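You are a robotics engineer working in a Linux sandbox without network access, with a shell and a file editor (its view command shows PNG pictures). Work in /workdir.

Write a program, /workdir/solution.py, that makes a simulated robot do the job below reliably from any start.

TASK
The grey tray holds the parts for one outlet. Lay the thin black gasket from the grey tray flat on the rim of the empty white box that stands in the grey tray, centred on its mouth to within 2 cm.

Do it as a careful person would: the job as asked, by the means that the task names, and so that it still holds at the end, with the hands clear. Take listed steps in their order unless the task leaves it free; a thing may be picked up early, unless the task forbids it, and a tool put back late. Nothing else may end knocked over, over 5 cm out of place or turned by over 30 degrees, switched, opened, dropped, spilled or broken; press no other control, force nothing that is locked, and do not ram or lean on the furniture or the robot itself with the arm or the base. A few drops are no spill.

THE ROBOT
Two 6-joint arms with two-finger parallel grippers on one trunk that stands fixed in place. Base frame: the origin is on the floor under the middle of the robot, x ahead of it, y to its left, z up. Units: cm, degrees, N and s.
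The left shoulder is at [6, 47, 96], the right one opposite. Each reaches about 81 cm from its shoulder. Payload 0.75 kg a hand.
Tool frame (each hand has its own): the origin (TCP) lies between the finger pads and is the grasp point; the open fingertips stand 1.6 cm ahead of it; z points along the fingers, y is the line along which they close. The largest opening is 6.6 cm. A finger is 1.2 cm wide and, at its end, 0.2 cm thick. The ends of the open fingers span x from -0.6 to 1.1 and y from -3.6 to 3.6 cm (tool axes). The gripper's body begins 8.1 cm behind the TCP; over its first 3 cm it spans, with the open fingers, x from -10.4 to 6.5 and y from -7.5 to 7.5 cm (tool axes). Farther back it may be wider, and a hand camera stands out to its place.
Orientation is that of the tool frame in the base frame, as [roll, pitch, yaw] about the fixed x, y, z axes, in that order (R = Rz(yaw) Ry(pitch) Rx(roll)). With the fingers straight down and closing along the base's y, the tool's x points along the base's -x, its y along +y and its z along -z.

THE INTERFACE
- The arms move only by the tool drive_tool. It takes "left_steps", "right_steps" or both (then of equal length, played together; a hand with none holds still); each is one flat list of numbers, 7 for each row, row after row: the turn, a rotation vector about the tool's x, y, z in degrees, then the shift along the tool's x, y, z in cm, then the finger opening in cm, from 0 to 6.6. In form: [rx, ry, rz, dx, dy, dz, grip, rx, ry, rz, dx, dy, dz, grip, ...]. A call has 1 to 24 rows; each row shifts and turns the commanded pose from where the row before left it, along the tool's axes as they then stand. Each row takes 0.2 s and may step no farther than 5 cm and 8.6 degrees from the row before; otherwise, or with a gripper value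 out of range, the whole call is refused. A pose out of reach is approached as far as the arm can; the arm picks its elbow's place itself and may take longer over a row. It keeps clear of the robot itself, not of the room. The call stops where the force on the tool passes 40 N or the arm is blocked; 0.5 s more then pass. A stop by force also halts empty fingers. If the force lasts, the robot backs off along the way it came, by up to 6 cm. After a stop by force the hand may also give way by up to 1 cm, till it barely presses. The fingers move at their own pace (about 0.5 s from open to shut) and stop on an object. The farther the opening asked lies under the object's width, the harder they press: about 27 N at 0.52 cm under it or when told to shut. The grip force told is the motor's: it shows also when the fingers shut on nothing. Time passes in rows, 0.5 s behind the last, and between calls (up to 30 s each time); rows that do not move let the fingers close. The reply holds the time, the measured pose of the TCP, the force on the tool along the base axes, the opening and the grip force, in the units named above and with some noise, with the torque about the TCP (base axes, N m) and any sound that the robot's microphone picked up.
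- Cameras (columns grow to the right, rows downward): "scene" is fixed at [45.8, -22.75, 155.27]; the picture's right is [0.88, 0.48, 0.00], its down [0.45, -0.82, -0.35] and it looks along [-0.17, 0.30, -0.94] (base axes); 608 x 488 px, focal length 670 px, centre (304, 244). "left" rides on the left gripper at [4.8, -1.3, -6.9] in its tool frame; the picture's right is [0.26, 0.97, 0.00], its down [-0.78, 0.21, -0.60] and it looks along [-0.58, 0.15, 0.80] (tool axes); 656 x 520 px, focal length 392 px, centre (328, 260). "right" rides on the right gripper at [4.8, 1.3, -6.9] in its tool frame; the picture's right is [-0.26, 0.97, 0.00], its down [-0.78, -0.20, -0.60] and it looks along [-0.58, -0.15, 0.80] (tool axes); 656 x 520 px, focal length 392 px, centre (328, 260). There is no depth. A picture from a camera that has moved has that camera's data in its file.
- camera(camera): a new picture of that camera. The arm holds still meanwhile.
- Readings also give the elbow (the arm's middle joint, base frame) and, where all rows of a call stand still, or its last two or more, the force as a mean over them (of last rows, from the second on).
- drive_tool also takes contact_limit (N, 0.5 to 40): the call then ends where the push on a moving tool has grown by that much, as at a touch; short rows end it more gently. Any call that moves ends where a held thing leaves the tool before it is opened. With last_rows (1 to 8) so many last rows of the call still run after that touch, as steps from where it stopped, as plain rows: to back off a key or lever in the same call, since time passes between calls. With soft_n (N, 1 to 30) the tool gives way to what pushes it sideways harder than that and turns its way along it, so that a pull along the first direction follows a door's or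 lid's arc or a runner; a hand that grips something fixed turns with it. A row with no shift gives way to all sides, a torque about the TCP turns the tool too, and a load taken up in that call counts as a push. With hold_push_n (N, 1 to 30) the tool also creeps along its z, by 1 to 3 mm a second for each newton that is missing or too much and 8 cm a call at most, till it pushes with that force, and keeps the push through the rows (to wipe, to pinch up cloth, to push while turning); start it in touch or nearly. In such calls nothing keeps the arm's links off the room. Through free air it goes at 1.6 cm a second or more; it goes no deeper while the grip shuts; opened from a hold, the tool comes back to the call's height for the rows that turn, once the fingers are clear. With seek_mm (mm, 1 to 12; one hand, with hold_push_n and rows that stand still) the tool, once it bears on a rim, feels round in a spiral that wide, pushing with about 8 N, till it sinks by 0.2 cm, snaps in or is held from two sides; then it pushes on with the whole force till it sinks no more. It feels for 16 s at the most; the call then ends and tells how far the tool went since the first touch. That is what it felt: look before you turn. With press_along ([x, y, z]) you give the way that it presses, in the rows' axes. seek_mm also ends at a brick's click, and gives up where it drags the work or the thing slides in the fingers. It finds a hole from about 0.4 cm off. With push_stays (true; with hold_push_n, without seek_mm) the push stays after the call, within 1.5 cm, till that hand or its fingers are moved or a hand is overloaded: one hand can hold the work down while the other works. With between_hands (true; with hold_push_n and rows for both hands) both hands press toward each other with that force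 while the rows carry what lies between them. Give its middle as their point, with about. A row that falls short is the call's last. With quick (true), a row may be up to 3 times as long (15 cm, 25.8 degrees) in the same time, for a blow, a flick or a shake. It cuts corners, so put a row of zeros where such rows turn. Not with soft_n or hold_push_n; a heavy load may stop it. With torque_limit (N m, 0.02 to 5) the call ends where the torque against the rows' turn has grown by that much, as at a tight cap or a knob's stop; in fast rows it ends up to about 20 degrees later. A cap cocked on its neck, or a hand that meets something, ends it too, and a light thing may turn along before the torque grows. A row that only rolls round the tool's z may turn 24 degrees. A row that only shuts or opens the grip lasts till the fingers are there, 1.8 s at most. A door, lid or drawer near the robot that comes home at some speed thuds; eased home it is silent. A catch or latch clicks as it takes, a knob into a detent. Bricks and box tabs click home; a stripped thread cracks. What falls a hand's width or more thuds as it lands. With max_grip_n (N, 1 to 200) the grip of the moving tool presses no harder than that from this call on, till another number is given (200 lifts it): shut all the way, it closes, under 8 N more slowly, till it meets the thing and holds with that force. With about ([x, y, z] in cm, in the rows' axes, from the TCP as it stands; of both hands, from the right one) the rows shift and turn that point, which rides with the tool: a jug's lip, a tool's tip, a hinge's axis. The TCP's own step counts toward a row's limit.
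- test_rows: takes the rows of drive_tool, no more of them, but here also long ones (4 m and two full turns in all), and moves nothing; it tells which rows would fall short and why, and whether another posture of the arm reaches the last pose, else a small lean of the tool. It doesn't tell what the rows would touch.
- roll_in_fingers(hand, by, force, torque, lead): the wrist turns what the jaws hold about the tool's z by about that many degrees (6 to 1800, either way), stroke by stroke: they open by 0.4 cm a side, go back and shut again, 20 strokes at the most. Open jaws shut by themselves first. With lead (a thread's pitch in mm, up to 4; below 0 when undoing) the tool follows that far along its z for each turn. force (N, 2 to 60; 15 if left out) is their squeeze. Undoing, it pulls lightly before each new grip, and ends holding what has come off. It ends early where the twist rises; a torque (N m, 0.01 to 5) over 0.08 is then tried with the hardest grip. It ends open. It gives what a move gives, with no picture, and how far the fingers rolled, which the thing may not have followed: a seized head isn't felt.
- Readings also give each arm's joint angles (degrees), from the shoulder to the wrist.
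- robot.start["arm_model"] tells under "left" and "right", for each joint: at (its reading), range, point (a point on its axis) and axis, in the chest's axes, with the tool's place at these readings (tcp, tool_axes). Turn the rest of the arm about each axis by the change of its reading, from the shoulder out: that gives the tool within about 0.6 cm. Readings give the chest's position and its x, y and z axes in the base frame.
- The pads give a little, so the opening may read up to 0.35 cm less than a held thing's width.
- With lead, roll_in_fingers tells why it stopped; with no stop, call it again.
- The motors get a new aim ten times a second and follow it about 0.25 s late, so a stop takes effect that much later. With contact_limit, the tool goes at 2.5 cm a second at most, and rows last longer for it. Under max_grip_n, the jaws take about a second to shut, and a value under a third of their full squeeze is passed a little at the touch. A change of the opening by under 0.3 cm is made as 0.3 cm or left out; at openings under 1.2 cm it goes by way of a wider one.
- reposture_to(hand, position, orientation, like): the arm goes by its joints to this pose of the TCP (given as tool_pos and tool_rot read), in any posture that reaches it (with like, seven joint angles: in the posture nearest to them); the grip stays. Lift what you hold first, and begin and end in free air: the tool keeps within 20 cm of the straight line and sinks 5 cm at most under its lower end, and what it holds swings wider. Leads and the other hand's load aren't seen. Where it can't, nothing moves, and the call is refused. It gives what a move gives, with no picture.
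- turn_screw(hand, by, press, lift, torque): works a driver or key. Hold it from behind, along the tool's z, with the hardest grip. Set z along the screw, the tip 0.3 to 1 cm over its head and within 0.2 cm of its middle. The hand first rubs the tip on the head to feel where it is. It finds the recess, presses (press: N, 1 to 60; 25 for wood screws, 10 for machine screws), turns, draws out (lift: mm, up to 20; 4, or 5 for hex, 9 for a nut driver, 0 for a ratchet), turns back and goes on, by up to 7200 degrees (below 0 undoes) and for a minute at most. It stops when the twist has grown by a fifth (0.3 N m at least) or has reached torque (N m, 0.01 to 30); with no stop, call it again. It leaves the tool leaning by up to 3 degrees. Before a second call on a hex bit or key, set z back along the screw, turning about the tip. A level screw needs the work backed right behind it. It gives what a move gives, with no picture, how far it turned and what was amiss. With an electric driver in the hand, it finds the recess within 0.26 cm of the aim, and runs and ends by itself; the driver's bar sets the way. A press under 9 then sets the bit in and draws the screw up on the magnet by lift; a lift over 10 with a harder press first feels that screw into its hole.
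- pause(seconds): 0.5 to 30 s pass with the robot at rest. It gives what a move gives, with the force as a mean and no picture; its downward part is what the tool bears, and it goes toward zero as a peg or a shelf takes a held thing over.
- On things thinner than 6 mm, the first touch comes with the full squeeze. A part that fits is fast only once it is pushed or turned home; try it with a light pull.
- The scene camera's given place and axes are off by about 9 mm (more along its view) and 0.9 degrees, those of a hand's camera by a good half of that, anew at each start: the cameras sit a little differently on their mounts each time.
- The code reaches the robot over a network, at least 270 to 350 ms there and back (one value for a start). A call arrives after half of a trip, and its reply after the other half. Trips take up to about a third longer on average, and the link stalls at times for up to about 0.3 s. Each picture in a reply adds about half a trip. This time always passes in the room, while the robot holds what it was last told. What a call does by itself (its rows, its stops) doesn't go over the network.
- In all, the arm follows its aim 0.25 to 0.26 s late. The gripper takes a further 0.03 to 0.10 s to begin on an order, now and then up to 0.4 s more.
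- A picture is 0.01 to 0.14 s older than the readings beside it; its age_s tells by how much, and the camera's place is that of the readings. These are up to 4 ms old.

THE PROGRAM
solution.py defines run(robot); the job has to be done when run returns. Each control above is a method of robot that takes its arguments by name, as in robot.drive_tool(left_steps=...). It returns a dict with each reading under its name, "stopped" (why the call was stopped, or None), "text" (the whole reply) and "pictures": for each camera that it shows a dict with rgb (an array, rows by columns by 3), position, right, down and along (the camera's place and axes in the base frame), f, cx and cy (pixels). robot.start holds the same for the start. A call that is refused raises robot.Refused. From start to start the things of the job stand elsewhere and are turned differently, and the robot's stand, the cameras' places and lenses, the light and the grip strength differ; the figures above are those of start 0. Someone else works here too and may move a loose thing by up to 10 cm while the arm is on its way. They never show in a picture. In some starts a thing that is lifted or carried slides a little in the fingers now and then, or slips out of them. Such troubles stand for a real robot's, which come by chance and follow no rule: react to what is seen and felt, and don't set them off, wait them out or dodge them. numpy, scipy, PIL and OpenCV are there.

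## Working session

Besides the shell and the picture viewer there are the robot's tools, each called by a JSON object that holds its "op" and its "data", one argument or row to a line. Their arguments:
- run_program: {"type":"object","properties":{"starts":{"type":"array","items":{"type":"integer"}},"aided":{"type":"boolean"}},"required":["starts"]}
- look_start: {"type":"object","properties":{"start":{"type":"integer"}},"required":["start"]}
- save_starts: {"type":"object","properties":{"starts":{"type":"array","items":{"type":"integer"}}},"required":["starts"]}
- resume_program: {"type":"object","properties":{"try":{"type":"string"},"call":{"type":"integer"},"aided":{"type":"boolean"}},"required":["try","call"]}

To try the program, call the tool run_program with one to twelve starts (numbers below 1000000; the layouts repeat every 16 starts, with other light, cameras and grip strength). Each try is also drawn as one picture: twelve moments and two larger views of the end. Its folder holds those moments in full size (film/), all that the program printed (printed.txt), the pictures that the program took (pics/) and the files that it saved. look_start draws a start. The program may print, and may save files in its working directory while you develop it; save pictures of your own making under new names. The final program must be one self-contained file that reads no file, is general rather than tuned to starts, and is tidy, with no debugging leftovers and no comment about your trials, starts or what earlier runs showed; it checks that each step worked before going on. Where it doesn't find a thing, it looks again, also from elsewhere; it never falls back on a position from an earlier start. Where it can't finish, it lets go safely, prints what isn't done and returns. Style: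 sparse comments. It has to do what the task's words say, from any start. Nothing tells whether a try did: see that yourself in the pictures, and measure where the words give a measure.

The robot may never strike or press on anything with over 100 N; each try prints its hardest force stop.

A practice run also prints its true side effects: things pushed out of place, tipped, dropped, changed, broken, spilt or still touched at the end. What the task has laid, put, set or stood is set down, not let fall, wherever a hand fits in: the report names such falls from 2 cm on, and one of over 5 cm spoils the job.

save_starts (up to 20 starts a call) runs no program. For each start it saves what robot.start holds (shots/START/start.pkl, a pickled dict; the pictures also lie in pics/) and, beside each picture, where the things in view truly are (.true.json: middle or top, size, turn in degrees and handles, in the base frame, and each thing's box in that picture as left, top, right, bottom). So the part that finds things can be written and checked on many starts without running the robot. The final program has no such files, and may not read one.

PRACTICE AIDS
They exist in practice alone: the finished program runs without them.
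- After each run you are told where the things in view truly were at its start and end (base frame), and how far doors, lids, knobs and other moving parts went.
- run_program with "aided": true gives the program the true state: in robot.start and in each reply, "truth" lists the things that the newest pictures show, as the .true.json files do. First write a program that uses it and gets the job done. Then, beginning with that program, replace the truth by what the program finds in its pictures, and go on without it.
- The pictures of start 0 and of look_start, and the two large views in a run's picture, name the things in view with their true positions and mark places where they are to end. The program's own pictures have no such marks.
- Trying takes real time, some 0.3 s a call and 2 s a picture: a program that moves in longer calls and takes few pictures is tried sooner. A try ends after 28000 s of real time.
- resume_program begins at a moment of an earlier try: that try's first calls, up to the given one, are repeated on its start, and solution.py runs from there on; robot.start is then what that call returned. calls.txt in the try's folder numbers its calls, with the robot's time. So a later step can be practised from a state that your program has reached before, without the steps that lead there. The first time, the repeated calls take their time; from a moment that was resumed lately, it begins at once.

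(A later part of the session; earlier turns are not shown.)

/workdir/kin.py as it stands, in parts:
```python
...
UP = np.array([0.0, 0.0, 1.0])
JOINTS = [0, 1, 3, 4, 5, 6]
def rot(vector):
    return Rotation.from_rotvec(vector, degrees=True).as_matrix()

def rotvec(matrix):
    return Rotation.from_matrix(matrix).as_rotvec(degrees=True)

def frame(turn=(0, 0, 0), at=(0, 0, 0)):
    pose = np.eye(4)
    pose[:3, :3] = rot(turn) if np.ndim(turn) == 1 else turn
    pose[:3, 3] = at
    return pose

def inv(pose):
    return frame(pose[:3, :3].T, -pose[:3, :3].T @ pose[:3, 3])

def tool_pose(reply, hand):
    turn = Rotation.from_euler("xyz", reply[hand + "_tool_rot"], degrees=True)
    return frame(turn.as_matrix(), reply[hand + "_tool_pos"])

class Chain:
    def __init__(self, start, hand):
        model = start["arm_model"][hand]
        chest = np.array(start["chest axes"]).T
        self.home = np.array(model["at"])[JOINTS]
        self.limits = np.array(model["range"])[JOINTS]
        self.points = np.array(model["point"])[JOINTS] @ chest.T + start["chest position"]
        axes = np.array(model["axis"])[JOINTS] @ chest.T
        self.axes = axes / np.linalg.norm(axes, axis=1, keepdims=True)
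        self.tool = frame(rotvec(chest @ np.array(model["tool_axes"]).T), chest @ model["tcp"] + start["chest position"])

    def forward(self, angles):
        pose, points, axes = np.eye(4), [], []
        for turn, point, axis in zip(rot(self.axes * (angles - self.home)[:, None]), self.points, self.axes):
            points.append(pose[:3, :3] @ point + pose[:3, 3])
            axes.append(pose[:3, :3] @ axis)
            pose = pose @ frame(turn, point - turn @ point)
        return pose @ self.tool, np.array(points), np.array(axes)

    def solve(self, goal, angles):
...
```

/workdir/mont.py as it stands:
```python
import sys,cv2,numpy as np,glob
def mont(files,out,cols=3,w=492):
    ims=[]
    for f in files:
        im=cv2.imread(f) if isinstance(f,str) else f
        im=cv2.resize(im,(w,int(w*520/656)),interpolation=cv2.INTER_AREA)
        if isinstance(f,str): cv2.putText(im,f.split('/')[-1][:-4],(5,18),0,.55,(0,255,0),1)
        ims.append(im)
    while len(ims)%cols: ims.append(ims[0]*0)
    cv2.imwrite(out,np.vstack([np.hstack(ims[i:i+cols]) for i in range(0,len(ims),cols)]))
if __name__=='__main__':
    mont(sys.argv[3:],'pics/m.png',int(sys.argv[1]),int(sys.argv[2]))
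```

```bash
cd /workdir; cat > an1.py <<'EOF'
import pickle,sys,numpy as np
from kin import *
np.set_printoptions(precision=2,suppress=True,linewidth=200)
log=pickle.load(open(sys.argv[1]+'/log.pkl','rb'))
st=log[0][3]
ch={h:Chain(st,h) for h in('left','right')}
prev={h:np.array(st[h+'_joint angles'])[JOINTS] for h in ch}
for k,h,T,r,n in log[1:]:
    if k=='look' or h not in sys.argv[2:]: continue
    q=np.array(r[h+'_joint angles'])[JOINTS]
    qm=ch[h].solve(tool_pose(r,h),q)
    qc=ch[h].solve(T,q)
    print(k[0],n,'q',np.round(q).astype(int),'moved',np.round(q-prev[h],1),'lag',None if qc is None else np.round(qc-q,1),r['stopped'] or '', r[h+'_force'] if r['stopped'] else '')
    prev[h]=q
print(np.abs(qm-q).max())
EOF
python3 an1.py runs/003_start7 right; python3 an1.py runs/003_start7 left | head -14
```

```text
g 13 q [ 52  43  50   5  78 -33] moved [  0.6  29.9 -32.9   5.2  -6.3 -84. ] lag [-0.1  0.5 -0.3  0.2  0.  -0.3]  
g 6 q [ 50  54  39   6  79 -34] moved [ -1.4  10.3 -11.1   0.3   1.2  -0.8] lag [-0.1 -0.1  0.8 -0.  -0.9  0.1]  
g 3 q [ 50  61  24   8  87 -35] moved [ -0.7   7.6 -14.9   2.6   7.8  -1.7] lag [-0.1 -1.   2.8  0.3 -1.8 -0.5]  
g 2 q [ 50  57  36   9  80 -36] moved [-0.1 -3.8 11.6  1.  -6.6 -0.8] lag [-0.2 -3.8  4.5  0.5 -3.  -0.5] stopped in row 3 (right hand): the force on the tool passed its limit at 40 N (the readings are from after the stop); the commanded pose is now the measured one [-22.8, -28.0, -1.8]
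g 4 q [ 50  68  14   6  91 -31] moved [  0.9  11.  -21.5  -3.1  10.7   5.1] lag [-0.1 -6.4  9.7  0.2 -5.6 -0.5]  
g 5 q [ 52  52  51   6  74 -40] moved [  1.6 -16.4  36.7  -0.1 -16.6  -8.6] lag [-0.  -5.5  2.4  0.6 -2.  -0.4]  
g 3 q [ 52  52  48   3  76 -42] moved [ 0.  -0.1 -2.6 -2.5  1.2 -2.3] lag [-0.3 -3.7  2.7  0.3 -2.  -0.3]  
g 3 q [ 52  49  56   5  70 -43] moved [ 0.  -2.8  8.1  1.3 -6.1 -0.9] lag [-0.1 -5.   2.6  0.6 -1.7 -0.4]  
g 2 q [ 51  50  50   6  75 -38] moved [-0.7  1.3 -6.6  1.8  5.8  4.5] lag [-0.2 -2.7  2.3  0.4 -1.7 -0.1]  
g 5 q [ 51  50  53   9  77 -68] moved [ -0.1  -0.1   2.7   2.3   1.9 -29.3] lag [-0.2 -5.3  2.9  0.6 -1.7 -0.4]  
g 3 q [ 51  50  52   9  78 -68] moved [-0.6 -0.3 -0.1  0.2  0.6 -0.1] lag [-0.3 -5.6  2.6  0.6 -1.8 -0.6]  
g 1 q [ 50  50  52  12  79 -71] moved [-1.2 -0.1 -0.4  3.1  0.9 -3.3] lag [-0.3 -5.5  2.7  0.7 -2.  -0.6]  
g 3 q [ 49  50  46  10  84 -70] moved [-0.4  0.6 -5.7 -1.6  5.6  1.1] lag [-0.4 -2.9  2.7  0.5 -1.9 -0.6]  
g 4 q [ 50  50  53   7  73 -46] moved [  1.4  -0.2   6.7  -3.7 -11.1  24.3] lag [-0.1 -4.8  3.   0.5 -1.8 -0.3]  
g 4 q [ 50  46  61   8  69 -48] moved [-0.6 -4.8  8.   0.8 -4.  -2. ] lag [-0.3 -5.2  3.   0.5 -2.  -0.6]  
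g 4 q [ 49  49  49   9  78 -46] moved [ -0.9   3.7 -12.4   1.1   9.    1.3] lag [-0.4 -2.7  2.5  0.7 -1.6 -0.2]  
g 3 q [ 50  47  55   6  74 -46] moved [ 0.8 -1.9  6.  -3.  -4.2 -0.1] lag [ 0.  -5.5  3.5  0.2 -2.2 -0.3]  
p 0 q [ 50  47  55   6  74 -46] moved [ 0.1 -0.3  0.4  0.  -0.1  0. ] lag [-0.1 -5.2  3.1  0.2 -2.1 -0.3]  
g 1 q [ 50  47  55   6  74 -46] moved [ 0.  -0.1  0.1 -0.1  0.   0. ] lag [-0.1 -5.1  3.   0.3 -2.1 -0.3]  
g 3 q [ 50  49  51   6  75 -39] moved [-0.3  2.  -4.2  0.3  0.7  7.6] lag [-0.3 -2.9  2.7  0.5 -2.1 -0.4]  
g 2 q [ 48  50  49   8  76 -40] moved [-1.6  1.  -2.1  1.9  1.3 -0.8] lag [-0.2 -2.8  2.5  0.6 -1.8 -0.3]  
g 2 q [ 50  50  49   5  75 -40] moved [ 1.6  0.   0.  -3.  -0.9 -0.6] lag [ 0.1 -3.2  3.2  0.2 -2.  -0.5]  
g 3 q [ 50  50  53   4  70 -36] moved [ 0.8 -0.1  4.5 -1.3 -4.7  4.7] lag [-0.1 -4.3  3.2  0.5 -2.1 -0.2]  
g 3 q [ 50  50  50   5  76 -32] moved [ 0.1  0.  -3.2  1.5  5.9  3.4] lag [-0.  -5.5  2.9  0.3 -2.1 -0.1]  
g 2 q [ 51  49  51   2  76 -29] moved [ 0.2 -0.9  0.7 -2.9 -0.1  2.8] lag [-0.  -5.3  3.1  0.3 -1.7 -0.1]  
g 2 q [ 51  47  56   3  71 -33] moved [ 0.3 -2.2  5.   1.2 -4.7 -4. ] lag [-0.1 -5.2  3.   0.6 -2.  -0.6]  
g 3 q [ 51  45  58   7  71 -34] moved [-0.4 -1.4  2.   3.4  0.  -0.9] lag [-0.2 -5.2  3.   0.6 -1.5 -0.5]  
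g 4 q [ 50  49  48   8  80 -62] moved [ -0.4   3.5  -9.9   1.6   9.1 -27.7] lag [-0.2 -2.7  2.4  0.6 -1.7 -0.5]  
g 4 q [ 48  49  51  11  79 -67] moved [-2.3 -0.2  3.3  2.3 -1.6 -5.2] lag [-0.3 -5.3  3.1  0.7 -1.9 -0.6]  
g 2 q [ 47  48  52  11  79 -66] moved [-0.5 -0.2  0.9  0.7  0.   1.3] lag [-0.4 -5.5  3.6  1.  -1.9 -0.6]  
g 4 q [ 50  48  53   8  81 -64] moved [ 2.2 -0.9  0.4 -3.5  2.3  1.9] lag [-0.  -5.3  2.4  0.2 -1.4 -0.4]  
g 5 q [ 52  48  38   5  88 -32] moved [  2.1   0.5 -14.6  -2.8   6.9  31.8] lag [ 0.  -4.1  4.2  0.3 -2.6 -0.2]  
g 15 q [ 26  -8 112  -1  79  26] moved [-25.8 -56.1  73.5  -6.1  -8.7  57.6] lag [-1.3 -3.2  1.7  0.7 -0.6 -0.8]  
0.07135629875355676
g 6 q [ 22  -3 105   0  80  21] moved [-19.6 -13.3  17.2   0.1  -3.3 -19.6] lag [ 0.1 -1.1  0.7 -0.4 -0.3  0.2]  
g 15 q [ 51  48  42   7  83 -45] moved [ 29.7  51.6 -62.2   7.    3.  -66.3] lag [ 0.4 -1.1  1.3 -0.1 -1.1 -0.1]  
g 5 q [ 53  50  46   6  76 -39] moved [ 1.4  2.1  3.4 -0.6 -7.   6.2] lag [ 0.3 -0.7  1.7 -0.3 -1.1  0.4]  
g 4 q [ 52  50  51   6  71 -40] moved [-1.1  0.2  5.5 -1.  -5.5 -1.6] lag [ 0.1 -3.2  1.8 -0.4 -1.3  0.1]  
g 2 q [ 50  52  45   8  78 -41] moved [-1.6  1.4 -6.2  2.9  7.4 -0.8] lag [ 0.1 -0.8  0.6 -0.4 -0.6 -0.1]  
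g 3 q [ 51  48  56   6  70 -42] moved [ 0.9 -4.3 11.3 -2.5 -8.1 -0.7] lag [ 0.4 -3.3  1.6 -0.5 -1.   0.2]  
g 4 q [ 52  51  46   9  80 -66] moved [  1.7   3.3 -10.6   3.3   9.7 -23.7] lag [ 0.4 -0.6  0.2 -0.1 -0.2 -0.2]  
g 3 q [ 53  55  37  10  87 -62] moved [ 0.7  4.  -9.   1.2  7.1  3.5] lag [ 0.5 -1.   0.9 -0.2 -0.6  0.3]  
g 3 q [ 55  50  51   7  78 -63] moved [ 1.5 -5.  13.7 -3.5 -9.1 -1.3] lag [ 0.4 -3.4  1.8 -0.4 -1.2 -0.1]  
g 2 q [ 54  50  48  11  80 -66] moved [-0.9 -0.2 -3.   4.   2.4 -3.2] lag [ 0.  -1.6  0.8  0.3 -0.5 -0.3]  
g 5 q [ 50  58  28  10  93 -80] moved [ -4.1   8.8 -19.7  -0.7  12.6 -13.4] lag [ 0.1 -1.7  2.3 -0.4 -1.4 -0.2]  
g 4 q [ 49  59  27   8  93 -81] moved [-0.4  0.3 -0.5 -2.4  0.  -1.1] lag [-0.  -2.8  2.6 -0.4 -1.2 -0.4]  
g 4 q [ 48  54  40   7  86 -84] moved [-0.8 -4.6 12.6 -0.5 -6.6 -2.8] lag [-0.  -3.4  1.7 -0.2 -1.  -0.1]  
g 3 q [ 49  55  35   7  90 -83] moved [ 0.9  1.  -5.1  0.1  4.4  1. ] lag [ 0.4 -1.   1.1 -0.2 -0.7  0.2]  
```

```bash
cd /workdir; cat > an2.py <<'EOF'
import pickle,sys,numpy as np
from kin import *
from scipy.optimize import least_squares
np.set_printoptions(precision=2,suppress=True,linewidth=200)
for run,h in (('runs/003_start8','right'),('runs/003_start8','left'),('runs/003_start7','left')):
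    log=pickle.load(open(run+'/log.pkl','rb'))
    st=log[0][3]; ch=Chain(st,h); prev=ch.home; D=[]
    for k,hh,T,r,n in log[1:]:
        if k=='look' or hh!=h: continue
        q=np.array(r[h+'_joint angles'])[JOINTS]
        P,pts,ax=ch.forward(q)
        tau=np.cross(ax,P[:3,3]-pts)@r[h+'_force']/100+ax@r[h+'_wrist_torque']
        if q[2]>40: D.append((T,q,q-prev,tau,np.cross(ax,P[:3,3]-pts)[:,2]))
        prev=q
    Q=np.array([d[1] for d in D]); M=np.array([d[2] for d in D]); TA=np.array([d[3] for d in D]); L=np.array([d[4] for d in D])
    def lag(x):
        O=frame(x[:3],x[3:6]); C=frame(at=ch.tool[:3,3]); O=C@O@inv(C)
        return np.array([ch.solve(O@d[0],d[1])-d[1] for d in D])
    def res(x):
        e=lag(x)-x[6:12]*np.sign(M); e[:,1]-=x[12]*L[:,1]/50; e[:,2]-=x[13]*L[:,2]/30
        return np.r_[(e*(np.abs(M)>.6)).ravel(),.05*x[:6]]
    s=least_squares(res,np.zeros(14),diff_step=None,x_scale=1,loss='soft_l1',f_scale=.1,jac=lambda x:np.array([(res(x+.02*np.eye(14)[i])-res(x))/.02 for i in range(14)]).T,max_nfev=8)
    print(run,h,'off',s.x[:6],'dead',s.x[6:12],'sag',s.x[12:],'rms',np.sqrt((s.fun[:-6].reshape(-1,6)**2).mean(0)))
    l=lag(s.x)
    print('  tau slope deg/Nm',[np.round(np.polyfit(TA[:,j],l[:,j],1),2) for j in range(6)],np.array([np.corrcoef(TA[:,j],l[:,j])[0,1] for j in range(6)]))
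    if h=='right':
        for a,b in zip(M[:18],l): print(a,b)
EOF
python3 an2.py
```

```text
runs/003_start8 right off [ 1.04 -0.73  0.03 -0.08 -0.13  1.2 ] dead [0.11 1.2  0.26 0.18 0.15 0.26] sag [ 1.84 -0.26] rms [0.05 0.15 0.34 0.09 0.31 0.14]
  tau slope deg/Nm [array([-0.07, -0.03]), array([ 0.21, -2.56]), array([-0.06,  0.23]), array([-0.34,  0.04]), array([0.03, 0.08]), array([-3.13,  0.05])] [-0.42  0.46 -0.66 -0.29  0.36 -0.49]
[ -1.85  18.28 -21.22   5.19  -6.38 -86.19] [-0.12 -1.09  0.18  0.3  -0.13 -0.44]
[-1.4  9.6 -9.6  0.3  0.2 -0.9] [-0.18 -1.07 -0.    0.1  -0.13 -0.01]
[  1.7 -13.9  31.6  -0.2 -13.8  -7.9] [ 0.06 -2.97 -0.74  0.25  0.44 -0.3 ]
[-0.1  0.1 -3.  -2.3  1.5 -2.4] [-0.11 -1.34 -0.   -0.18  0.12 -0.09]
[ 0.  -2.1  7.2  1.2 -5.3 -0.7] [ 0.04 -3.34  0.73  0.2  -0.39 -0.42]
[-0.6  0.8 -5.4  1.6  4.6  4. ] [-0.13 -0.56 -0.69  0.19  0.81  0.38]
[ -0.2   0.    2.3   2.7   2.5 -29. ] [-0.01 -3.18  0.26 -0.02  0.27 -0.2 ]
[-0.5 -0.8 -0.2  0.1  0.6 -0.4] [-0.25 -3.05 -0.02  0.14  0.15 -0.03]
[-1.3  0.  -0.2  3.2  0.5 -3.4] [-0.17 -2.98 -0.12  0.1   0.43  0.01]
[-0.4  0.9 -5.3 -1.7  5.5  0.9] [-0.23 -0.68 -0.51  0.01  0.58  0.19]
[  1.4  -0.3   6.1  -3.7 -10.6  24.7] [ 0.03 -2.52  0.4  -0.01  0.11  0.11]
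[-0.5 -4.2  7.3  0.7 -3.6 -1.8] [-0.24 -3.48  1.05  0.15 -0.39 -0.37]
[ -1.1   3.5 -11.6   1.2   8.6   1.1] [-0.16 -0.86 -0.19  0.22  0.38  0.23]
[ 1.  -2.2  6.1 -3.  -4.2 -0.2] [ 0.07 -3.33  0.68 -0.27 -0.24  0.18]
[ 0.  -0.2  0.2  0.  -0.1  0. ] [ 0.07 -3.13  0.48 -0.27 -0.14  0.18]
[ 0.  -0.1  0.1  0.   0.   0. ] [ 0.07 -3.03  0.38 -0.27 -0.14  0.18]
[-0.3  2.1 -4.   0.   0.4  7.5] [-0.14 -0.95 -0.1   0.2   0.19  0.25]
[-1.7  1.  -2.2  2.2  1.5 -0.4] [-0.01 -0.87 -0.12  0.04  0.21 -0.13]
runs/003_start8 left off [-3.02 -3.1   0.25  0.38 -0.6   1.57] dead [ 0.13  1.59  0.87  0.16  0.57 -0.05] sag [1.4  3.46] rms [0.26 2.74 5.69 1.16 3.27 1.58]
  tau slope deg/Nm [array([-0.15, -0.13]), array([ 0.86, -0.76]), array([-0.45, -6.63]), array([0.15, 0.54]), array([0.29, 1.65]), array([12.74, -0.73])] [-0.33  0.55 -0.43  0.03  0.37  0.25]
runs/003_start7 left off [-0.06  0.05  0.54  0.14 -0.18 -0.18] dead [ 0.16  1.33  0.72  0.16  0.51 -0.33] sag [0.9 0.5] rms [0.32 3.39 6.9  1.3  3.76 1.97]
  tau slope deg/Nm [array([-0.07, -0.11]), array([0.58, 0.4 ]), array([-0.28, -4.04]), array([-1.41,  0.47]), array([0.17, 1.73]), array([10.99, -0.57])] [-0.16  0.37 -0.26 -0.26  0.22  0.18]
```

```bash
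cd /workdir; python3 an1.py runs/003_start8 left | tail -22 | cut -c1-150; python3 -c "
import pickle,collections
for run in ('runs/003_start8','runs/003_start7'):
  log=pickle.load(open(run+'/log.pkl','rb'))
  c=collections.Counter()
  for l in log:
    for s in l[3]['text'].split('\n'):
        k=s.split(':')[0]
        if c[k]==0 and not k.startswith(('left_','right_','chest','time')): print(s)
        c[k]+=1
"
```

```text
g 3 q [ 50  54  36   7  89 -83] moved [ 0.9  0.2 -4.  -0.1  3.5  0.7] lag [ 0.2  0.5 -0.4  0.3  0.5  0.2]  
g 3 q [ 50  59  29   9  88 -68] moved [ 0.4  5.3 -7.2  1.9 -1.2 14.8] lag [ 0.  -0.7  2.1  0.4 -1.3 -0. ]  
g 3 q [ 50  51  49   8  75 -67] moved [  0.   -8.3  19.7  -0.6 -12.8   0.9] lag [-0.  -2.5  1.   0.3 -0.7 -0.1]  
g 4 q [ 50  48  54   8  74 -67] moved [ 0.3 -2.3  5.3 -0.5 -0.8  0. ] lag [ 0.1 -2.1  0.3  0.2 -0.1  0. ]  
g 2 q [ 48  49  54  13  75 -70] moved [-2.4  0.1  0.   5.2  0.9 -2.7] lag [-0.2 -1.7  0.3  0.5 -0.  -0.4]  
p 0 q [ 48  48  54  13  75 -70] moved [ 0.  -0.2  0.   0.   0.  -0.1] lag [-0.2 -1.5  0.3  0.5 -0.  -0.3]  
g 1 q [ 48  48  54  13  75 -70] moved [ 0.  -0.1  0.   0.   0.1  0. ] lag [-0.2 -1.4  0.3  0.5 -0.1 -0.3]  
g 3 q [ 50  52  40  10  86 -80] moved [  2.4   3.7 -14.4  -3.3  10.9  -9.7] lag [ 0.1  0.4 -0.2  0.2 -0.  -0.2]  
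g 3 q [ 50  50  48  13  81 -79] moved [-0.2 -2.1  8.7  3.2 -5.   0.3] lag [-0.2 -2.   0.3  0.6 -0.1  0.2]  
g 4 q [ 50  45  57  13  77 -80] moved [-0.2 -5.1  9.   0.  -4.5 -0.3] lag [-0.1 -2.   0.1  0.1 -0.  -0. ]  
g 2 q [ 50  43  59  10  75 -80] moved [ 0.2 -1.9  1.7 -3.  -1.8  0.2] lag [ 0.1 -2.1  0.4  0.3 -0.4 -0. ]  
g 5 q [ 48  61  21  10  96 -81] moved [ -2.2  17.9 -38.   -0.1  21.5  -1.5] lag [-0.1  0.3 -0.1  0.2 -0.1 -0. ]  
g 2 q [ 48  64  15  10 100 -81] moved [ 0.   3.  -6.1 -0.1  3.3  0.3] lag None  
g 3 q [ 47  65  13  11 100 -79] moved [-0.8  0.9 -2.2  1.   0.4  1.5] lag None  
g 4 q [ 47  66  13  11 100 -80] moved [ 0.   1.6  0.4  0.5 -0.3 -0.5] lag None  
g 9 q [ 53  38  70   0  63 -15] moved [  5.8 -28.1  56.5 -10.9 -36.8  64.5] lag [ -0.4   3.4 -10.1   3.1   6.2  -3.7]  
g 3 q [ 53  37  71   2  62 -16] moved [ 0.2 -1.5  1.1  1.4 -1.5 -1. ] lag [ -0.6   3.5 -10.1   3.2   6.1  -4. ]  
g 4 q [ 56  38  64  -4  68 -10] moved [ 3.4  0.9 -6.8 -6.   6.9  5.9] lag [ -0.7   6.5 -12.1   3.2   7.   -4.1]  
g 3 q [ 55  41  57  -1  73 -15] moved [-1.6  3.1 -6.8  3.   4.7 -4.7] lag [ -0.8   7.6 -14.1   2.9   7.8  -3.6]  
g 4 q [ 53  41  52   4  81 -41] moved [ -2.2  -0.1  -4.8   5.4   7.4 -26.3] lag [ -1.1   7.5 -18.1   2.9   9.8  -2.7]  
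g 15 q [ 21  -9 117  -1  71  23] moved [-31.7 -49.3  64.3  -4.7  -9.9  64.7] lag [ 0.2  6.4 -8.5  0.5  4.  -2.2]  
0.07588725187226686
left joints allow a turn about the tool's z of: [190.0, -150.0]
right joints allow a turn about the tool's z of: [200.0, -140.0]
taken
left hand out of reach, approached as far as the arm can: row 1 (row 1: the arm is stretched; short by 0.4 cm and 1.0 degrees)
left joints allow a turn about the tool's z of: [190.0, -150.0]
right joints allow a turn about the tool's z of: [200.0, -140.0]
taken
stops so far: 1, the hardest at 40 N
stopped in row 3 (right hand): the force on the tool passed its limit at 40 N (the readings are from after the stop); the commanded pose is now the measured one
left hand out of reach, approached as far as the arm can: row 1 (row 1: the arm is stretched; short by 0.5 cm and 1.0 degrees)
```

```bash
cd /workdir; cat > vis.py <<'EOF'
import cv2
from scipy.ndimage import map_coordinates
from kin import *

HALF, BORE, THICK = 2.5, 2.07, 0.1
MOUTH, BOSS, BOX_HEIGHT = 2.27, 1.9, 4.2

def unit(v):
    return v / np.linalg.norm(v, axis=-1, keepdims=True)

def apply(pose, points):
    return np.asarray(points) @ pose[:3, :3].T + pose[:3, 3]

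def arc(centre, radius, first, last, count, outward):
    angles = np.radians(first + (last - first) * (np.arange(count) + 0.5) / count)
    rays = np.c_[np.cos(angles), np.sin(angles)]
    return np.c_[np.add(centre, radius * rays), outward * rays]

def line(first, last, count, normal):
    return np.c_[np.linspace(first, last, count), np.tile(normal, (count, 1))]

class Outline:
    def __init__(self, quarter, thickness):
        quarter = np.vstack(quarter)
        turns = rot(np.outer([0, 90, 180, 270], UP))[:, :, :2]
        self.points = np.vstack([quarter[:, :2] @ turn.T for turn in turns])
        self.normals = np.vstack([quarter[:, 2:] @ turn.T for turn in turns])
        self.thickness = thickness

GASKET = Outline([line((HALF, -1.85), (HALF, 1.85), 16, (1, 0)), arc((1.95, 1.95), 0.55, 0, 90, 5, 1),
                  arc((0, 0), BORE, 0, 90, 16, -1), arc((BOSS, BOSS), 0.21, 0, 360, 6, -1)], THICK)
RIM = Outline([line((HALF, -1.95), (HALF, 1.95), 12, (-1, 0)), arc((2.05, 2.05), 0.45, 0, 90, 3, -1),
               line((MOUTH, -1.35), (MOUTH, 1.35), 12, (1, 0)), arc((BOSS, BOSS), 0.38, 180, 270, 4, -1),
               line((1.52, 1.9), (1.52, 2.12), 3, (1, 0)), line((1.9, 1.52), (2.12, 1.52), 3, (0, 1)),
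               arc((BOSS, BOSS), 0.11, 0, 360, 4, 1)], 0.0)

class View:
    def __init__(self, picture):
        axes = np.column_stack([picture["right"], picture["down"], picture["along"]])
        self.pose = frame(rotvec(axes), picture["position"])
        self.f, self.centre = picture["f"], np.array([picture["cx"], picture["cy"]]) - 0.5
        self.rgb = np.asarray(picture["rgb"])
        self.grey = cv2.GaussianBlur(self.rgb.astype(np.float32).mean(axis=2), (0, 0), 0.7)
        self.free = np.ones(self.grey.shape, np.float32)

    def project(self, points):
        local = apply(inv(self.pose), points)
        return self.f * local[..., :2] / np.maximum(local[..., 2:], 0.1) + self.centre

    @staticmethod
    def sample(image, pixels):
        return map_coordinates(image, [pixels[..., 1], pixels[..., 0]], order=1)

    def edges(self, outline, pose):
        points, normals = apply(pose, outline.points), outline.normals @ pose[:3, :3].T
        facing = np.sign(np.sum(normals * (self.pose[:3, 3] - points), axis=1))
        points = points - np.outer(facing * outline.thickness / 2, pose[:3, 2])
        pixels = self.project(points)
        along = self.project(points + 0.01 * np.cross(pose[:3, 2], normals)) - pixels
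        return points, pixels, unit(np.c_[-along[:, 1], along[:, 0]])

    def offsets(self, pixels, across, reach):
        steps = np.arange(-reach - 1, reach + 1.01, 0.5)
        grid = pixels[:, None] + steps[None, :, None] * across[:, None]
        profile = self.sample(self.grey, grid)
        free = self.sample(self.free, grid) > 0.99
        slope = (profile[:, 2:] - profile[:, :-2]) * (free[:, 2:] & free[:, :-2])
        steps = steps[2:-2]
        peaks = (slope[:, 1:-1] >= slope[:, 2:]) & (slope[:, 1:-1] >= slope[:, :-2]) & (slope[:, 1:-1] > 1.5)
        best = np.argmax(peaks * np.sqrt(np.abs(slope[:, 1:-1])) * np.exp(-0.7 * (steps / reach) ** 2), axis=1)
        rows = np.arange(len(pixels))
        before, peak, after = (slope[rows, best + k] for k in range(3))
        offset = steps[best] + 0.25 * (after - before) / np.maximum(2 * peak - before - after, 1e-3)
        visible = free[:, free.shape[1] // 2]
        return offset, peaks[rows, best] & visible, visible

    def fit(self, outline, guess, spread=(2, 2, 2, 8, 8, 15), reaches=(8, 6, 4, 3, 2, 2, 2)):
        def moved(x):
            return frame(rot(x[3:6]) @ guess[:3, :3], guess[:3, 3] + x[:3])
        x = np.zeros(7)
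        prior = np.diag(1 / np.r_[spread, 0.3] ** 2)
        for reach in reaches:
            pose = moved(x)
            points, pixels, across = self.edges(outline, pose)
            offset, found, visible = self.offsets(pixels, across, reach)
            motions = [np.broadcast_to(a, points.shape) for a in np.eye(3)] + [np.radians(np.cross(a, points - pose[:3, 3])) for a in np.eye(3)]
            jacobian = np.column_stack([np.sum((self.project(points + 0.01 * m) - pixels) * across, axis=1) / 0.01 for m in motions] + [np.ones(len(points))])
            miss, step = np.where(found, offset - x[6], 0), np.zeros(7)
            for scale in (reach / 2, reach / 4, reach / 5):
                weight = found / (1 + ((miss - jacobian @ step) / scale) ** 2) ** 2 / (reach / 4) ** 2
                normal = (jacobian.T * weight) @ jacobian + prior
                step = np.linalg.solve(normal, (jacobian.T * weight) @ miss - prior @ x)
            x += step
        rest = np.abs(miss - jacobian @ step)
        good = found & (rest < 0.8)
        return moved(x), good.sum() / max(visible.sum(), 1), visible.mean(), np.sqrt(np.mean(rest[good]**2)), x[6], np.sqrt(np.diag(np.linalg.inv(normal)))

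def draw(view, items):
    im = view.rgb[:, :, ::-1].copy()
    for o, pose, col in items:
        for p in view.edges(o, pose)[1]:
            cv2.circle(im, tuple(int(round(v * 16)) for v in p), 12, col, -1, cv2.LINE_AA, 4)
    return im
EOF
cat > an3.py <<'EOF'
import pickle,sys,itertools
from vis import *
np.set_printoptions(precision=2,suppress=True,linewidth=200)
def truth(r,name):
    for x in r['truth']:
        if x['name']==name:
            c=x.get('centre',x.get('top'))
            if c[0]<56: return frame([0,0,x['yaw']],c)
def best(v,o,G):
    c=[]
    for a,b in itertools.product(np.arange(-2.1,2.2,.6),repeat=2):
        f=v.fit(o,frame(at=(a,b,0))@G,reaches=(8,6,4,2)); c.append(f)
    f=max(c,key=lambda f:f[1]*f[2]); return v.fit(o,f[0],reaches=(3,2,2))
out=[]
for run in sys.argv[1:]:
    log=pickle.load(open(run+'/log.pkl','rb'))
    G=truth(log[0][3],'gasket'); G[2,3]=78.35; B=truth(log[0][3],'socket box rim')
    for k,h,T,r,n in log[1:]:
        if k!='look': continue
        v=View(r['pictures'][h]); f=best(v,GASKET,G)
        E=G@inv(f[0])   # true = E @ read
        Tm=tool_pose(r,h)
        b=v.fit(RIM,inv(E)@B)
        D=E@b[0]
        print(h[0],np.round(r[h+'_joint angles'])[JOINTS].astype(int),'rot',rotvec(E[:3,:3]),'tcp',(E@Tm)[:3,3]-Tm[:3,3],'q',np.array(f[1:5]),'| box',D[:3,3]-B[:3,3],np.round(rotvec(D[:3,:3]@B[:3,:3].T),1),np.array(b[1:2]))
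        out.append((run,h,r,E,f[1]))
print(f[5])
pickle.dump(out,open('err.pkl','wb'))
EOF
python3 an3.py runs/003_start7 runs/003_start8
```

```text
Traceback (most recent call last):
  File "/workdir/an3.py", line 22, in <module>
    Tm=tool_pose(r,h)
  File "/workdir/kin.py", line 23, in tool_pose
    turn = Rotation.from_euler("xyz", reply[hand + "_tool_rot"], degrees=True)
                                      ~~~~~^^^^^^^^^^^^^^^^^^^^
KeyError: 'right_tool_rot'
```

```bash
cd /workdir; sed -i "s/        if k!='look': continue/        if k!='look':\n            last=r; continue\n        r={**last,**r}/" an3.py; python3 an3.py runs/003_start7 runs/003_start8
```

```text
r [ 52  43  50   5  78 -33] rot [ 1.57  1.08 -5.15] tcp [-0.08  0.67  0.54] q [ 0.98  0.7   0.21 -0.07] | box [-0.02  0.01 -0.03] [-0.3  0.  -0. ] [1.]
r [ 50  54  39   6  79 -34] rot [ 1.74  0.82 -5.22] tcp [-0.09  0.61  0.59] q [0.99 0.52 0.24 0.01] | box [-0.02 -0.01  0.01] [-0.1 -0.2 -0. ] [0.99]
r [ 52  52  51   6  74 -40] rot [ 1.44  0.71 -5.45] tcp [-0.07  0.67  0.52] q [0.86 1.   0.22 0.05] | box [-0.01 -0.02 -0.  ] [-0.  -0.1 -0. ] [0.98]
r [ 51  50  53   9  77 -68] rot [ 1.08  0.47 -5.41] tcp [-0.19  0.71  0.5 ] q [0.97 1.   0.24 0.1 ] | box [-0.02  0.16 -0.09] [ 0.4 -0.5 -0.1] [0.12]
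r [ 50  50  53   7  73 -46] rot [ 1.37  0.7  -5.45] tcp [-0.06  0.68  0.51] q [0.88 1.   0.25 0.08] | box [-0.    0.02 -0.03] [ 0.1 -0.  -0.1] [0.75]
r [ 50  49  51   6  75 -39] rot [ 1.5   0.86 -5.39] tcp [-0.03  0.65  0.55] q [0.98 1.   0.25 0.03] | box [ 0.01  0.04 -0.05] [ 0.1 -0.2 -0.1] [0.7]
r [ 50  50  50   5  76 -32] rot [ 1.48  0.7  -5.38] tcp [-0.04  0.67  0.52] q [0.98 1.   0.23 0.01] | box [-0.01 -0.02 -0.  ] [-0.2 -0.1 -0.1] [1.]
r [ 50  49  48   8  80 -62] rot [ 1.09  0.89 -5.35] tcp [-0.15  0.73  0.55] q [0.99 0.9  0.24 0.07] | box [ 0.02  0.04 -0.05] [ 0.1  0.2 -0.1] [0.82]
l [ 51  48  42   7  83 -45] rot [0.37 0.51 2.01] tcp [-0.56  0.53 -0.06] q [1.   1.   0.18 0.17] | box [ 0.12 -0.08  0.2 ] [ 0.1 -0.5 -4.8] [1.]
l [ 53  50  46   6  76 -39] rot [0.13 0.44 2.01] tcp [-0.61  0.54 -0.09] q [1.   1.   0.21 0.19] | box [-0.  0.  0.] [-0. -0. -0.] [0.]
l [ 52  51  46   9  80 -66] rot [0.05 0.32 2.  ] tcp [-0.37  0.8  -0.11] q [1.   0.9  0.22 0.23] | box [-0. -0.  0.] [-0. -0.  0.] [0.]
l [ 50  58  28  10  93 -80] rot [-0.03  0.23  1.94] tcp [-0.22  0.85 -0.1 ] q [1.   0.98 0.21 0.22] | box [ 0.02 -0.01 -0.  ] [ 0.  -0.   0.1] [1.]
l [ 50  60  29  10  89 -68] rot [-0.07  0.32  1.86] tcp [-0.34  0.8  -0.07] q [1.   1.   0.2  0.25] | box [-0.08 -0.14 -0.69] [ 0.1 -0.3 -0.1] [1.]
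l [ 50  53  39  10  87 -80] rot [0.05 0.34 1.93] tcp [-0.19  0.86 -0.1 ] q [1.   1.   0.19 0.2 ] | box [-0.02 -0.16 -0.6 ] [ 0.  -0.  -0.3] [1.]
l [ 48  63  18  10  98 -81] rot [0.12 0.14 1.89] tcp [-0.25  0.9  -0.08] q [1.   1.   0.2  0.21] | box [-0.09 -0.09 -0.24] [ 0.8 -1.  -0.1] [0.98]
l [ 53  39  70   1  63 -15] rot [0.15 0.6  2.16] tcp [-0.68  0.29 -0.13] q [0.99 1.   0.18 0.15] | box [-0.02  0.01  0.01] [-0. -0. -0.] [0.9]
r [ 52  43  50   5  78 -33] rot [ 2.36 -1.89 -1.24] tcp [-0.69  0.31  0.05] q [1.   0.7  0.19 0.08] | box [-0.02 -0.01  0.  ] [-0.1 -0.1  0.4] [0.99]
r [ 50  53  40   6  78 -34] rot [ 2.34 -1.98 -1.34] tcp [-0.66  0.23  0.07] q [0.99 0.57 0.23 0.13] | box [-0.01 -0.02  0.01] [-0.1 -0.1  0.4] [0.98]
r [ 52  48  54   6  72 -40] rot [ 2.52 -1.83 -1.36] tcp [-0.57  0.25  0.05] q [0.99 1.   0.21 0.14] | box [-0.01 -0.02  0.01] [ 0.1 -0.2  0.4] [0.72]
r [ 51  47  56  10  75 -68] rot [ 2.55 -1.89 -1.53] tcp [-0.32  0.23  0.03] q [0.98 0.9  0.21 0.22] | box [ 0.16  0.3  -0.22] [1.6 1.  1.4] [0.38]
r [ 50  46  56   7  71 -46] rot [ 2.35 -1.85 -1.51] tcp [-0.49  0.24  0.07] q [0.98 1.   0.2  0.17] | box [ 0.04  0.26 -0.21] [0.8 0.2 0.5] [0.54]
r [ 49  45  54   6  72 -40] rot [ 2.38 -1.81 -1.3 ] tcp [-0.55  0.22  0.06] q [0.99 1.   0.21 0.16] | box [ 0.    0.02 -0.03] [ 0.1 -0.1  0.4] [0.44]
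r [ 50  46  53   5  74 -32] rot [ 2.32 -1.88 -1.27] tcp [-0.65  0.26  0.07] q [1.   1.   0.21 0.15] | box [-0.01 -0.01 -0.  ] [ 0.1 -0.   0.5] [0.99]
r [ 50  46  50   9  79 -62] rot [ 2.43 -1.92 -1.43] tcp [-0.39  0.24  0.03] q [1.   0.73 0.23 0.15] | box [-0.01 -0.04  0.02] [-0.2  0.1  0.4] [0.87]
l [ 51  46  45   6  82 -45] rot [ 1.89 -4.73 -4.74] tcp [-0.43 -0.05  0.04] q [1.   0.93 0.19 0.08] | box [ 0. -0. -0.] [-0.  0. -0.] [0.]
l [ 53  49  47   6  76 -38] rot [ 1.85 -4.72 -5.09] tcp [-0.56 -0.1   0.05] q [1.   0.85 0.18 0.11] | box [0. 0. 0.] [ 0. -0. -0.] [0.]
l [ 53  50  46   9  79 -65] rot [ 1.42 -4.54 -5.16] tcp [-0.17  0.03  0.05] q [1.   0.63 0.18 0.15] | box [0. 0. 0.] [-0. -0. -0.] [0.]
l [ 50  57  29  10  92 -80] rot [ 1.69 -4.86 -4.39] tcp [-0.05 -0.09 -0.05] q [0.99 0.9  0.18 0.11] | box [0. 0. 0.] [0. 0. 0.] [0.]
l [ 50  59  29   9  88 -68] rot [ 1.88 -4.87 -4.56] tcp [-0.22 -0.05  0.  ] q [1.   0.94 0.21 0.16] | box [0. 0. 0.] [-0. -0. -0.] [0.]
l [ 50  52  40  10  86 -80] rot [ 1.84 -4.89 -4.74] tcp [-0.06 -0.08 -0.03] q [1.   0.91 0.18 0.11] | box [-0.03 -0.02  0.01] [-0.  0. -0.] [1.]
l [ 48  61  21  10  96 -81] rot [ 1.89 -4.74 -4.2 ] tcp [-0.03 -0.1  -0.03] q [1.   1.   0.19 0.14] | box [-0.1  -0.05 -0.35] [0.2 0.3 0.2] [0.98]
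l [ 53  38  70   0  63 -15] rot [ 1.95 -4.09 -6.  ] tcp [-0.74 -0.3   0.23] q [0.99 1.   0.18 0.05] | box [-0.03  0.01  0.  ] [-0.1 -0.   0.4] [0.96]
[0.01 0.01 0.02 0.2  0.18 0.14 0.04]
numpy/_core/fromnumeric.py:3860: RuntimeWarning: Mean of empty slice.
  return _methods._mean(a, axis=axis, dtype=dtype,
numpy/_core/_methods.py:144: RuntimeWarning: invalid value encountered in scalar divide
  ret = ret.dtype.type(ret / rcount)
```

```bash
cd /workdir; python3 -c "
import pickle,cv2,numpy as np
from mont import mont
o=pickle.load(open('err.pkl','rb'))
ims=[]
for i in (16+1,16+3,16+5,16+8+5):
    run,h,r,E,q=o[i]; print(h,r[h+'_grip_width'])
    im=(255*(r['pictures'][h]['rgb'][:,:,::-1]/255.)**.55).astype('u1').copy()
    for k in range(0,656,50): im[::5,k]=(0,0,255); cv2.putText(im,str(k),(k+2,10),0,.35,(0,0,255))
    for k in range(0,520,50): im[k,::5]=(0,0,255); cv2.putText(im,str(k),(2,k-2),0,.35,(0,0,255))
    ims.append(im)
mont(ims,'pics/m.png',2,656)"
```

```text
right 6.61
right 3.51
right 1.59
left 1.59
```

View /workdir/pics/m.png

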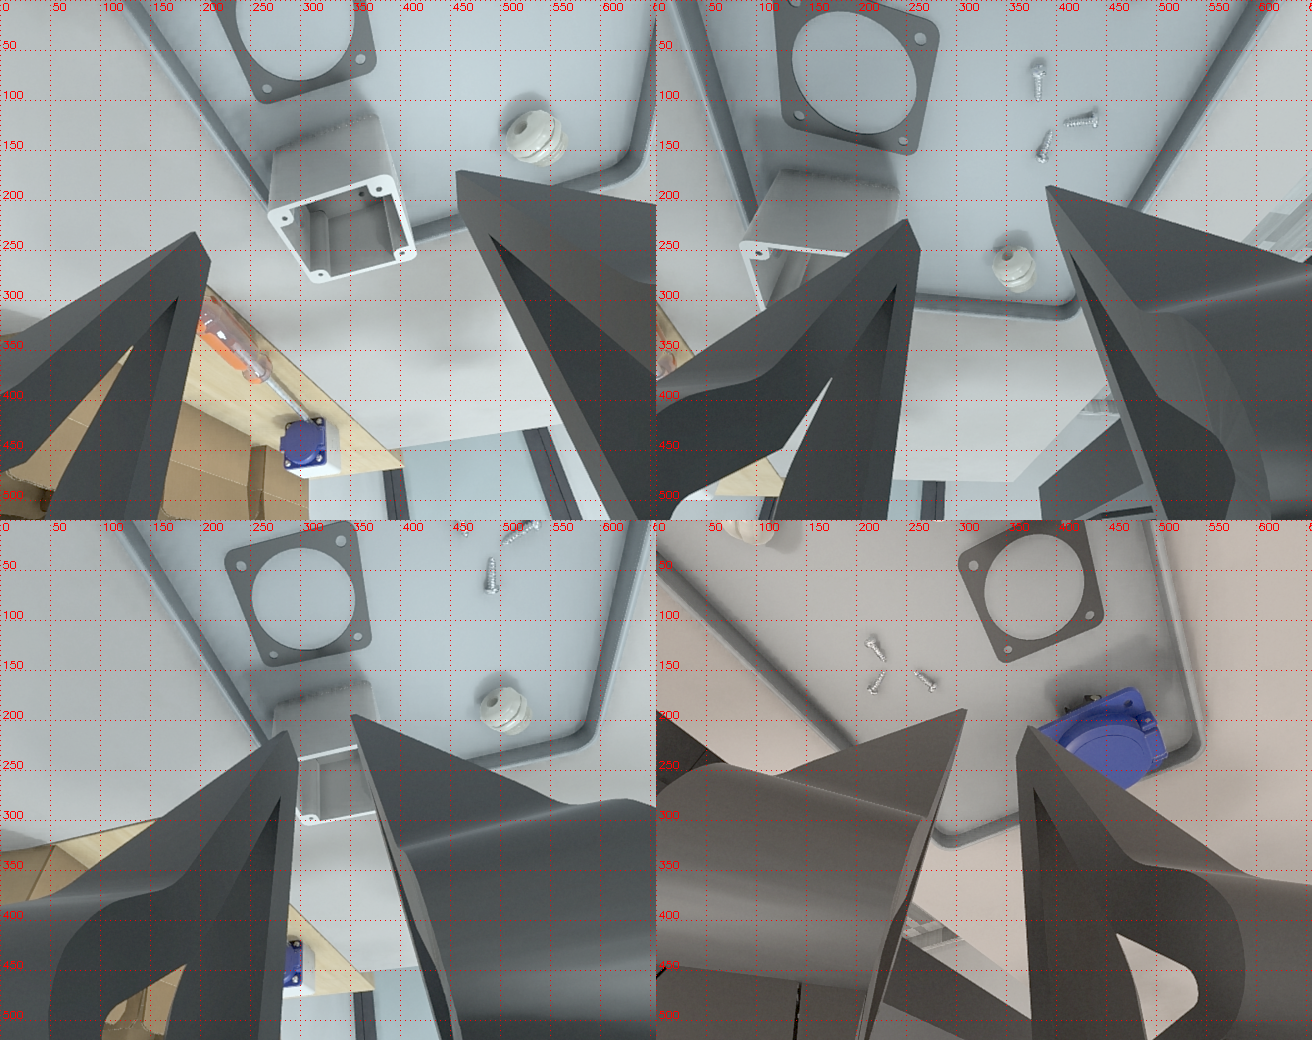

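```bash
cd /workdir; cat > an4.py <<'EOF'
import pickle,sys,itertools
from vis import *
from scipy.optimize import least_squares
np.set_printoptions(precision=3,suppress=True,linewidth=200)
o=pickle.load(open('err.pkl','rb'))
groups={}
for run,h,r,E,q in o:
    v=View(r['pictures'][h]); v.pose=inv(tool_pose(r,h))@v.pose
    g=groups.setdefault((run,h),[])
    if g: v.pose=g[0][0].pose
    g.append((v,r[h+'_grip_width']))
for k in groups: groups[k]=groups[k][1:6]
for i in range(16):
    if i in (7,8): continue
    s=pickle.load(open(f'shots/{i}/start.pkl','rb'))
    for h in('left','right'):
        v=View(s['pictures'][h]); v.pose=inv(tool_pose(s,h))@v.pose; groups[(i,h)]=[(v,6.6)]
def model(p,w):
    xa,xb,k,k2,m,t,dz,gy=p; P=[];T=[];N=[]
    for s in(-1,1):
        A=np.array([xa,0,1.6]);B=np.array([xb,0,1.6+dz]);A2=np.array([xa,t,1.6])
        for a,b,n,c in((A,B,(0,-1,0),8),(B,B+4*np.array([-k,gy,-1]),(0,-1,0),20),(A2,A2+2.5*np.array([k2,m,-1]),(1,0,0),20),(A,A2,(1,0,0),1)):
            f=(np.arange(c)+1)/(c+1)
            P.append((a+np.outer(f,b-a)+[0,w/2,0])*[1,s,1]);T.append(np.tile(unit(b-a)*[1,s,1],(c,1)));N.append(np.tile(np.array(n)*[1,s,1],(c,1)))
    return np.vstack(P),np.vstack(T),np.vstack(N)
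def proj(v,p,w,x):
    P,T,N=model(p,w); C=frame(at=v.pose[:3,3]); X=C@frame(x[3:],x[:3])@inv(C)
    px=v.project(apply(X,P)); t=v.project(apply(X,P+.01*T))-px; n=v.project(apply(X,P+.01*N))-px
    a=unit(np.c_[-t[:,1],t[:,0]]); a*=np.sign((a*n).sum(1))[:,None]
    return px,a
p=np.array([.6,-.6,.15,.15,.45,.15,0,0])
# seed the shape from hand-read points
g=groups[('runs/003_start8','right')]
obs=[(0,-1,[(195,231),(211,260),(125,519),(50,316)]),(0,1,[(456,171),(458,200),(622,519),(655,204)]),(2,-1,[(251,219),(264,249),(235,519),(50,343)]),(2,1,[(390,186),(397,216),(501,519),(640,260)]),(4,-1,[(287,210),(298,241),(280,519),(50,354)]),(4,1,[(351,195),(361,226),(441,519),(550,274)])]
def r0(z):
    pp=np.r_[z[:6],0,0];x=z[6:];R=[]
    for i,s,pts in obs:
        px,a=proj(g[i][0],pp,g[i][1],x); o=0 if s<0 else 49
        for j,k in((0,0),(1,0),(1,8),(2,8),(3,28),(0,48)): R.append((np.array(pts[j])-px[o+k])@a[o+k])
    return np.r_[R,x[:3]/.3,x[3:]/.3,(z[0]+z[1])*20,(z[5]-.12)*50]
s=least_squares(r0,np.r_[p[:6],np.zeros(6)]); print(s.x,np.abs(s.fun).max()); p[:6]=s.x[:6]
X={}
for k,g in groups.items():
    v,w=g[0]; P=model(p,w)[0]; px,a=proj(v,p,w,np.zeros(6))
    L=cv2.GaussianBlur(np.log(v.grey+10),(0,0),2); gx=cv2.Sobel(L,-1,1,0)/8; gy=cv2.Sobel(L,-1,0,1)/8; mg=np.hypot(gx,gy)+.05
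    grid=np.array(list(itertools.product(np.arange(-1.3,1.3,.08),np.arange(-1.3,1.3,.08),np.arange(-1.2,1.3,.2))))@v.pose[:3,:3].T
    q=v.project(P[None]+grid[:,None]); sc=(v.sample(gx/mg,q)*a[:,0]+v.sample(gy/mg,q)*a[:,1]).mean(1)
    X[k]=np.r_[grid[sc.argmax()],0,0,0]
keys=list(groups)
for reach in(8,4,2,2):
    O=[]
    for i,k in enumerate(keys):
        for v,w in groups[k]:
            px,a=proj(v,p,w,X[k]); off,f,_=v.offsets(px,a,reach)
            if w<3.4: f[(49 if k[1]=='right' else 0):][:28]=False
            O.append((i,v,w,px+off[:,None]*a,a,f))
    def res(z):
        R=[((proj(v,z[:8],w,z[8+6*i:14+6*i])[0]-t)*a).sum(1)[f] for i,v,w,t,a,f in O]
        return np.r_[np.concatenate(R),z[8:]/.3*.7]
    s=least_squares(res,np.r_[p,np.concatenate([X[k] for k in keys])],loss='soft_l1',f_scale=1,max_nfev=4)
    p=s.x[:8]; X={k:s.x[8+6*i:14+6*i] for i,k in enumerate(keys)}
    print(p,np.median(np.abs(s.fun)))
A=np.array(list(X.values())); print(A[:4],A.mean(0),A.std(0),np.abs(A).max(0)); print(np.array([f.mean() for *_,f in O]))
EOF
time python3 an4.py
python3 -c "
import pickle,numpy as np
D=[]
for run in ('runs/003_start8','runs/003_start7'):
  for k,h,T,r,n in pickle.load(open(run+'/log.pkl','rb')):
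    if k=='go': D.append((r[h+'_joint angles'][3],np.linalg.norm(r[h+'_force'])))
D=np.array(D)
for a in range(10,80,10): print(a,np.sort(D[(D[:,0]>=a)&(D[:,0]<a+10),1]).round()[-8:])
"
```

```text
[ 0.432 -0.434  0.068  0.294  0.308  0.076 -0.159  0.319 -0.006  1.688 -0.042  2.403] 27.30804636100588
[ 0.537 -0.47   0.189  0.227  0.344  0.144 -0.044  0.03 ] 1.2727981787697467
[ 0.457 -0.476  0.27   0.236  0.402  0.123 -0.099  0.073] 1.0229620485332838
[ 0.525 -0.452  0.317  0.223  0.419  0.139 -0.012  0.087] 0.31884414359544017
[ 0.525 -0.452  0.317  0.223  0.419  0.139 -0.012  0.087] 0.4098408147692656
[[ 0.635  0.122  0.125 -0.025 -0.233  0.007]
 [-0.15   0.762  0.046  0.154 -0.079  0.367]
 [-0.19  -0.261 -0.01  -0.446 -0.198  0.181]
 [-0.132  0.302  0.414 -0.306 -0.24   0.577]] [ 0.114 -0.079  0.098  0.001 -0.009  0.012] [0.347 0.301 0.477 0.135 0.093 0.205] [0.913 0.762 1.055 0.446 0.24  0.577]
[0.98  0.959 0.939 0.653 0.592 0.949 0.816 0.969 0.622 0.694 0.918 0.908 0.959 0.704 0.602 1.    0.969 0.969 0.561 0.684 0.99  0.98  0.745 0.969 0.898 0.867 1.    0.939 0.98  0.969 0.969 0.776 0.755
 0.724 0.337 0.98  1.    0.939 1.    0.959 0.929 0.969 0.918 0.99  0.99  0.969 1.    0.908]
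10 [ 6.  6. 12. 12. 13. 14. 17. 21.]
20 [18. 20. 25. 26. 29. 32. 33. 33.]
30 [31. 31. 32. 33. 33. 35. 36. 36.]
40 [33. 33. 33. 33. 33. 34. 36. 38.]
50 [32. 32. 32. 32. 32. 33. 34. 34.]
60 [19. 23. 25. 26. 26. 26. 30.]
70 [25. 25.]
real	0m34.164s
user	0m34.461s
sys	0m0.700s
```

```bash
cd /workdir; python3 - <<'EOF'
s=open('an4.py').read()
s=s.replace(",(4,1,[(351,195),(361,226),(441,519),(550,274)])","")
s=s.replace("pp=np.r_[z[:6],0,0];x=z[6:]","pp=z[:8];x=z[8:]").replace("np.r_[p[:6],np.zeros(6)]","np.r_[p,np.zeros(6)]").replace("p[:6]=s.x[:6]","p=s.x[:8]").replace("(z[5]-.12)*50]","(z[5]-.12)*50,z[6]*10]")
s=s.replace("for reach in(8,4,2,2)","for reach in(8,6,4,3,2,2)").replace("max_nfev=4","max_nfev=12,x_scale='jac'")
s+='''
from mont import mont
ims=[]
for i,v,w,t,a,f in [O[j] for j in (10,12,14,15)]:
    im=(255*(v.rgb[:,:,::-1]/255.)**.55).astype('u1').copy()
    for q in proj(v,p,w,X[keys[i]])[0]: cv2.circle(im,tuple(int(round(c*16)) for c in q),8,(0,0,255),-1,cv2.LINE_AA,4)
    ims.append(im[120:400,140:520])
mont(ims,'pics/m.png',2,600)
'''
open('an4.py','w').write(s)
EOF
time python3 an4.py
```

```text
[ 0.432 -0.434  0.18   0.289  0.322  0.087 -0.025  0.048 -0.115 -0.079 -0.057  0.112 -0.024  0.798] 13.365592465365776
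[ 0.461 -0.48   0.268  0.256  0.328  0.201 -0.172  0.067] 0.3517452674030077
[ 0.662 -0.334  0.344  0.21   0.421  0.17  -0.004  0.094] 0.1336853534320886
[ 0.665 -0.333  0.349  0.202  0.439  0.167 -0.007  0.095] 0.12447798289227448
[ 0.665 -0.333  0.349  0.201  0.442  0.168 -0.009  0.096] 0.11637820903912433
[ 0.665 -0.333  0.35   0.201  0.443  0.167 -0.007  0.096] 0.11191339440634743
[ 0.665 -0.333  0.35   0.201  0.443  0.167 -0.007  0.096] 0.11119799876545605
[[ 0.576  0.13   0.158  0.023 -0.523  0.036]
 [-0.212  0.806 -0.062  0.367 -0.263  0.561]
 [-0.277 -0.289 -0.023 -0.566 -0.19   0.081]
 [-0.185  0.335  0.463 -0.165 -0.856  0.659]] [ 0.029 -0.068  0.022  0.086 -0.014  0.03 ] [0.329 0.3   0.475 0.331 0.303 0.387] [0.812 0.806 1.081 0.718 0.856 1.201]
[1.    0.949 0.99  0.694 0.694 1.    0.857 0.969 0.612 0.684 0.99  0.98  0.98  0.704 0.704 1.    0.959 0.98  0.582 0.673 0.99  0.99  1.    0.99  0.969 0.939 1.    0.959 1.    0.969 0.969 0.99  0.99
 1.    0.949 1.    1.    1.    1.    0.969 0.969 0.969 1.    0.99  0.969 0.959 1.    0.99 ]
real	2m15.870s
user	2m21.986s
sys	0m0.580s
```

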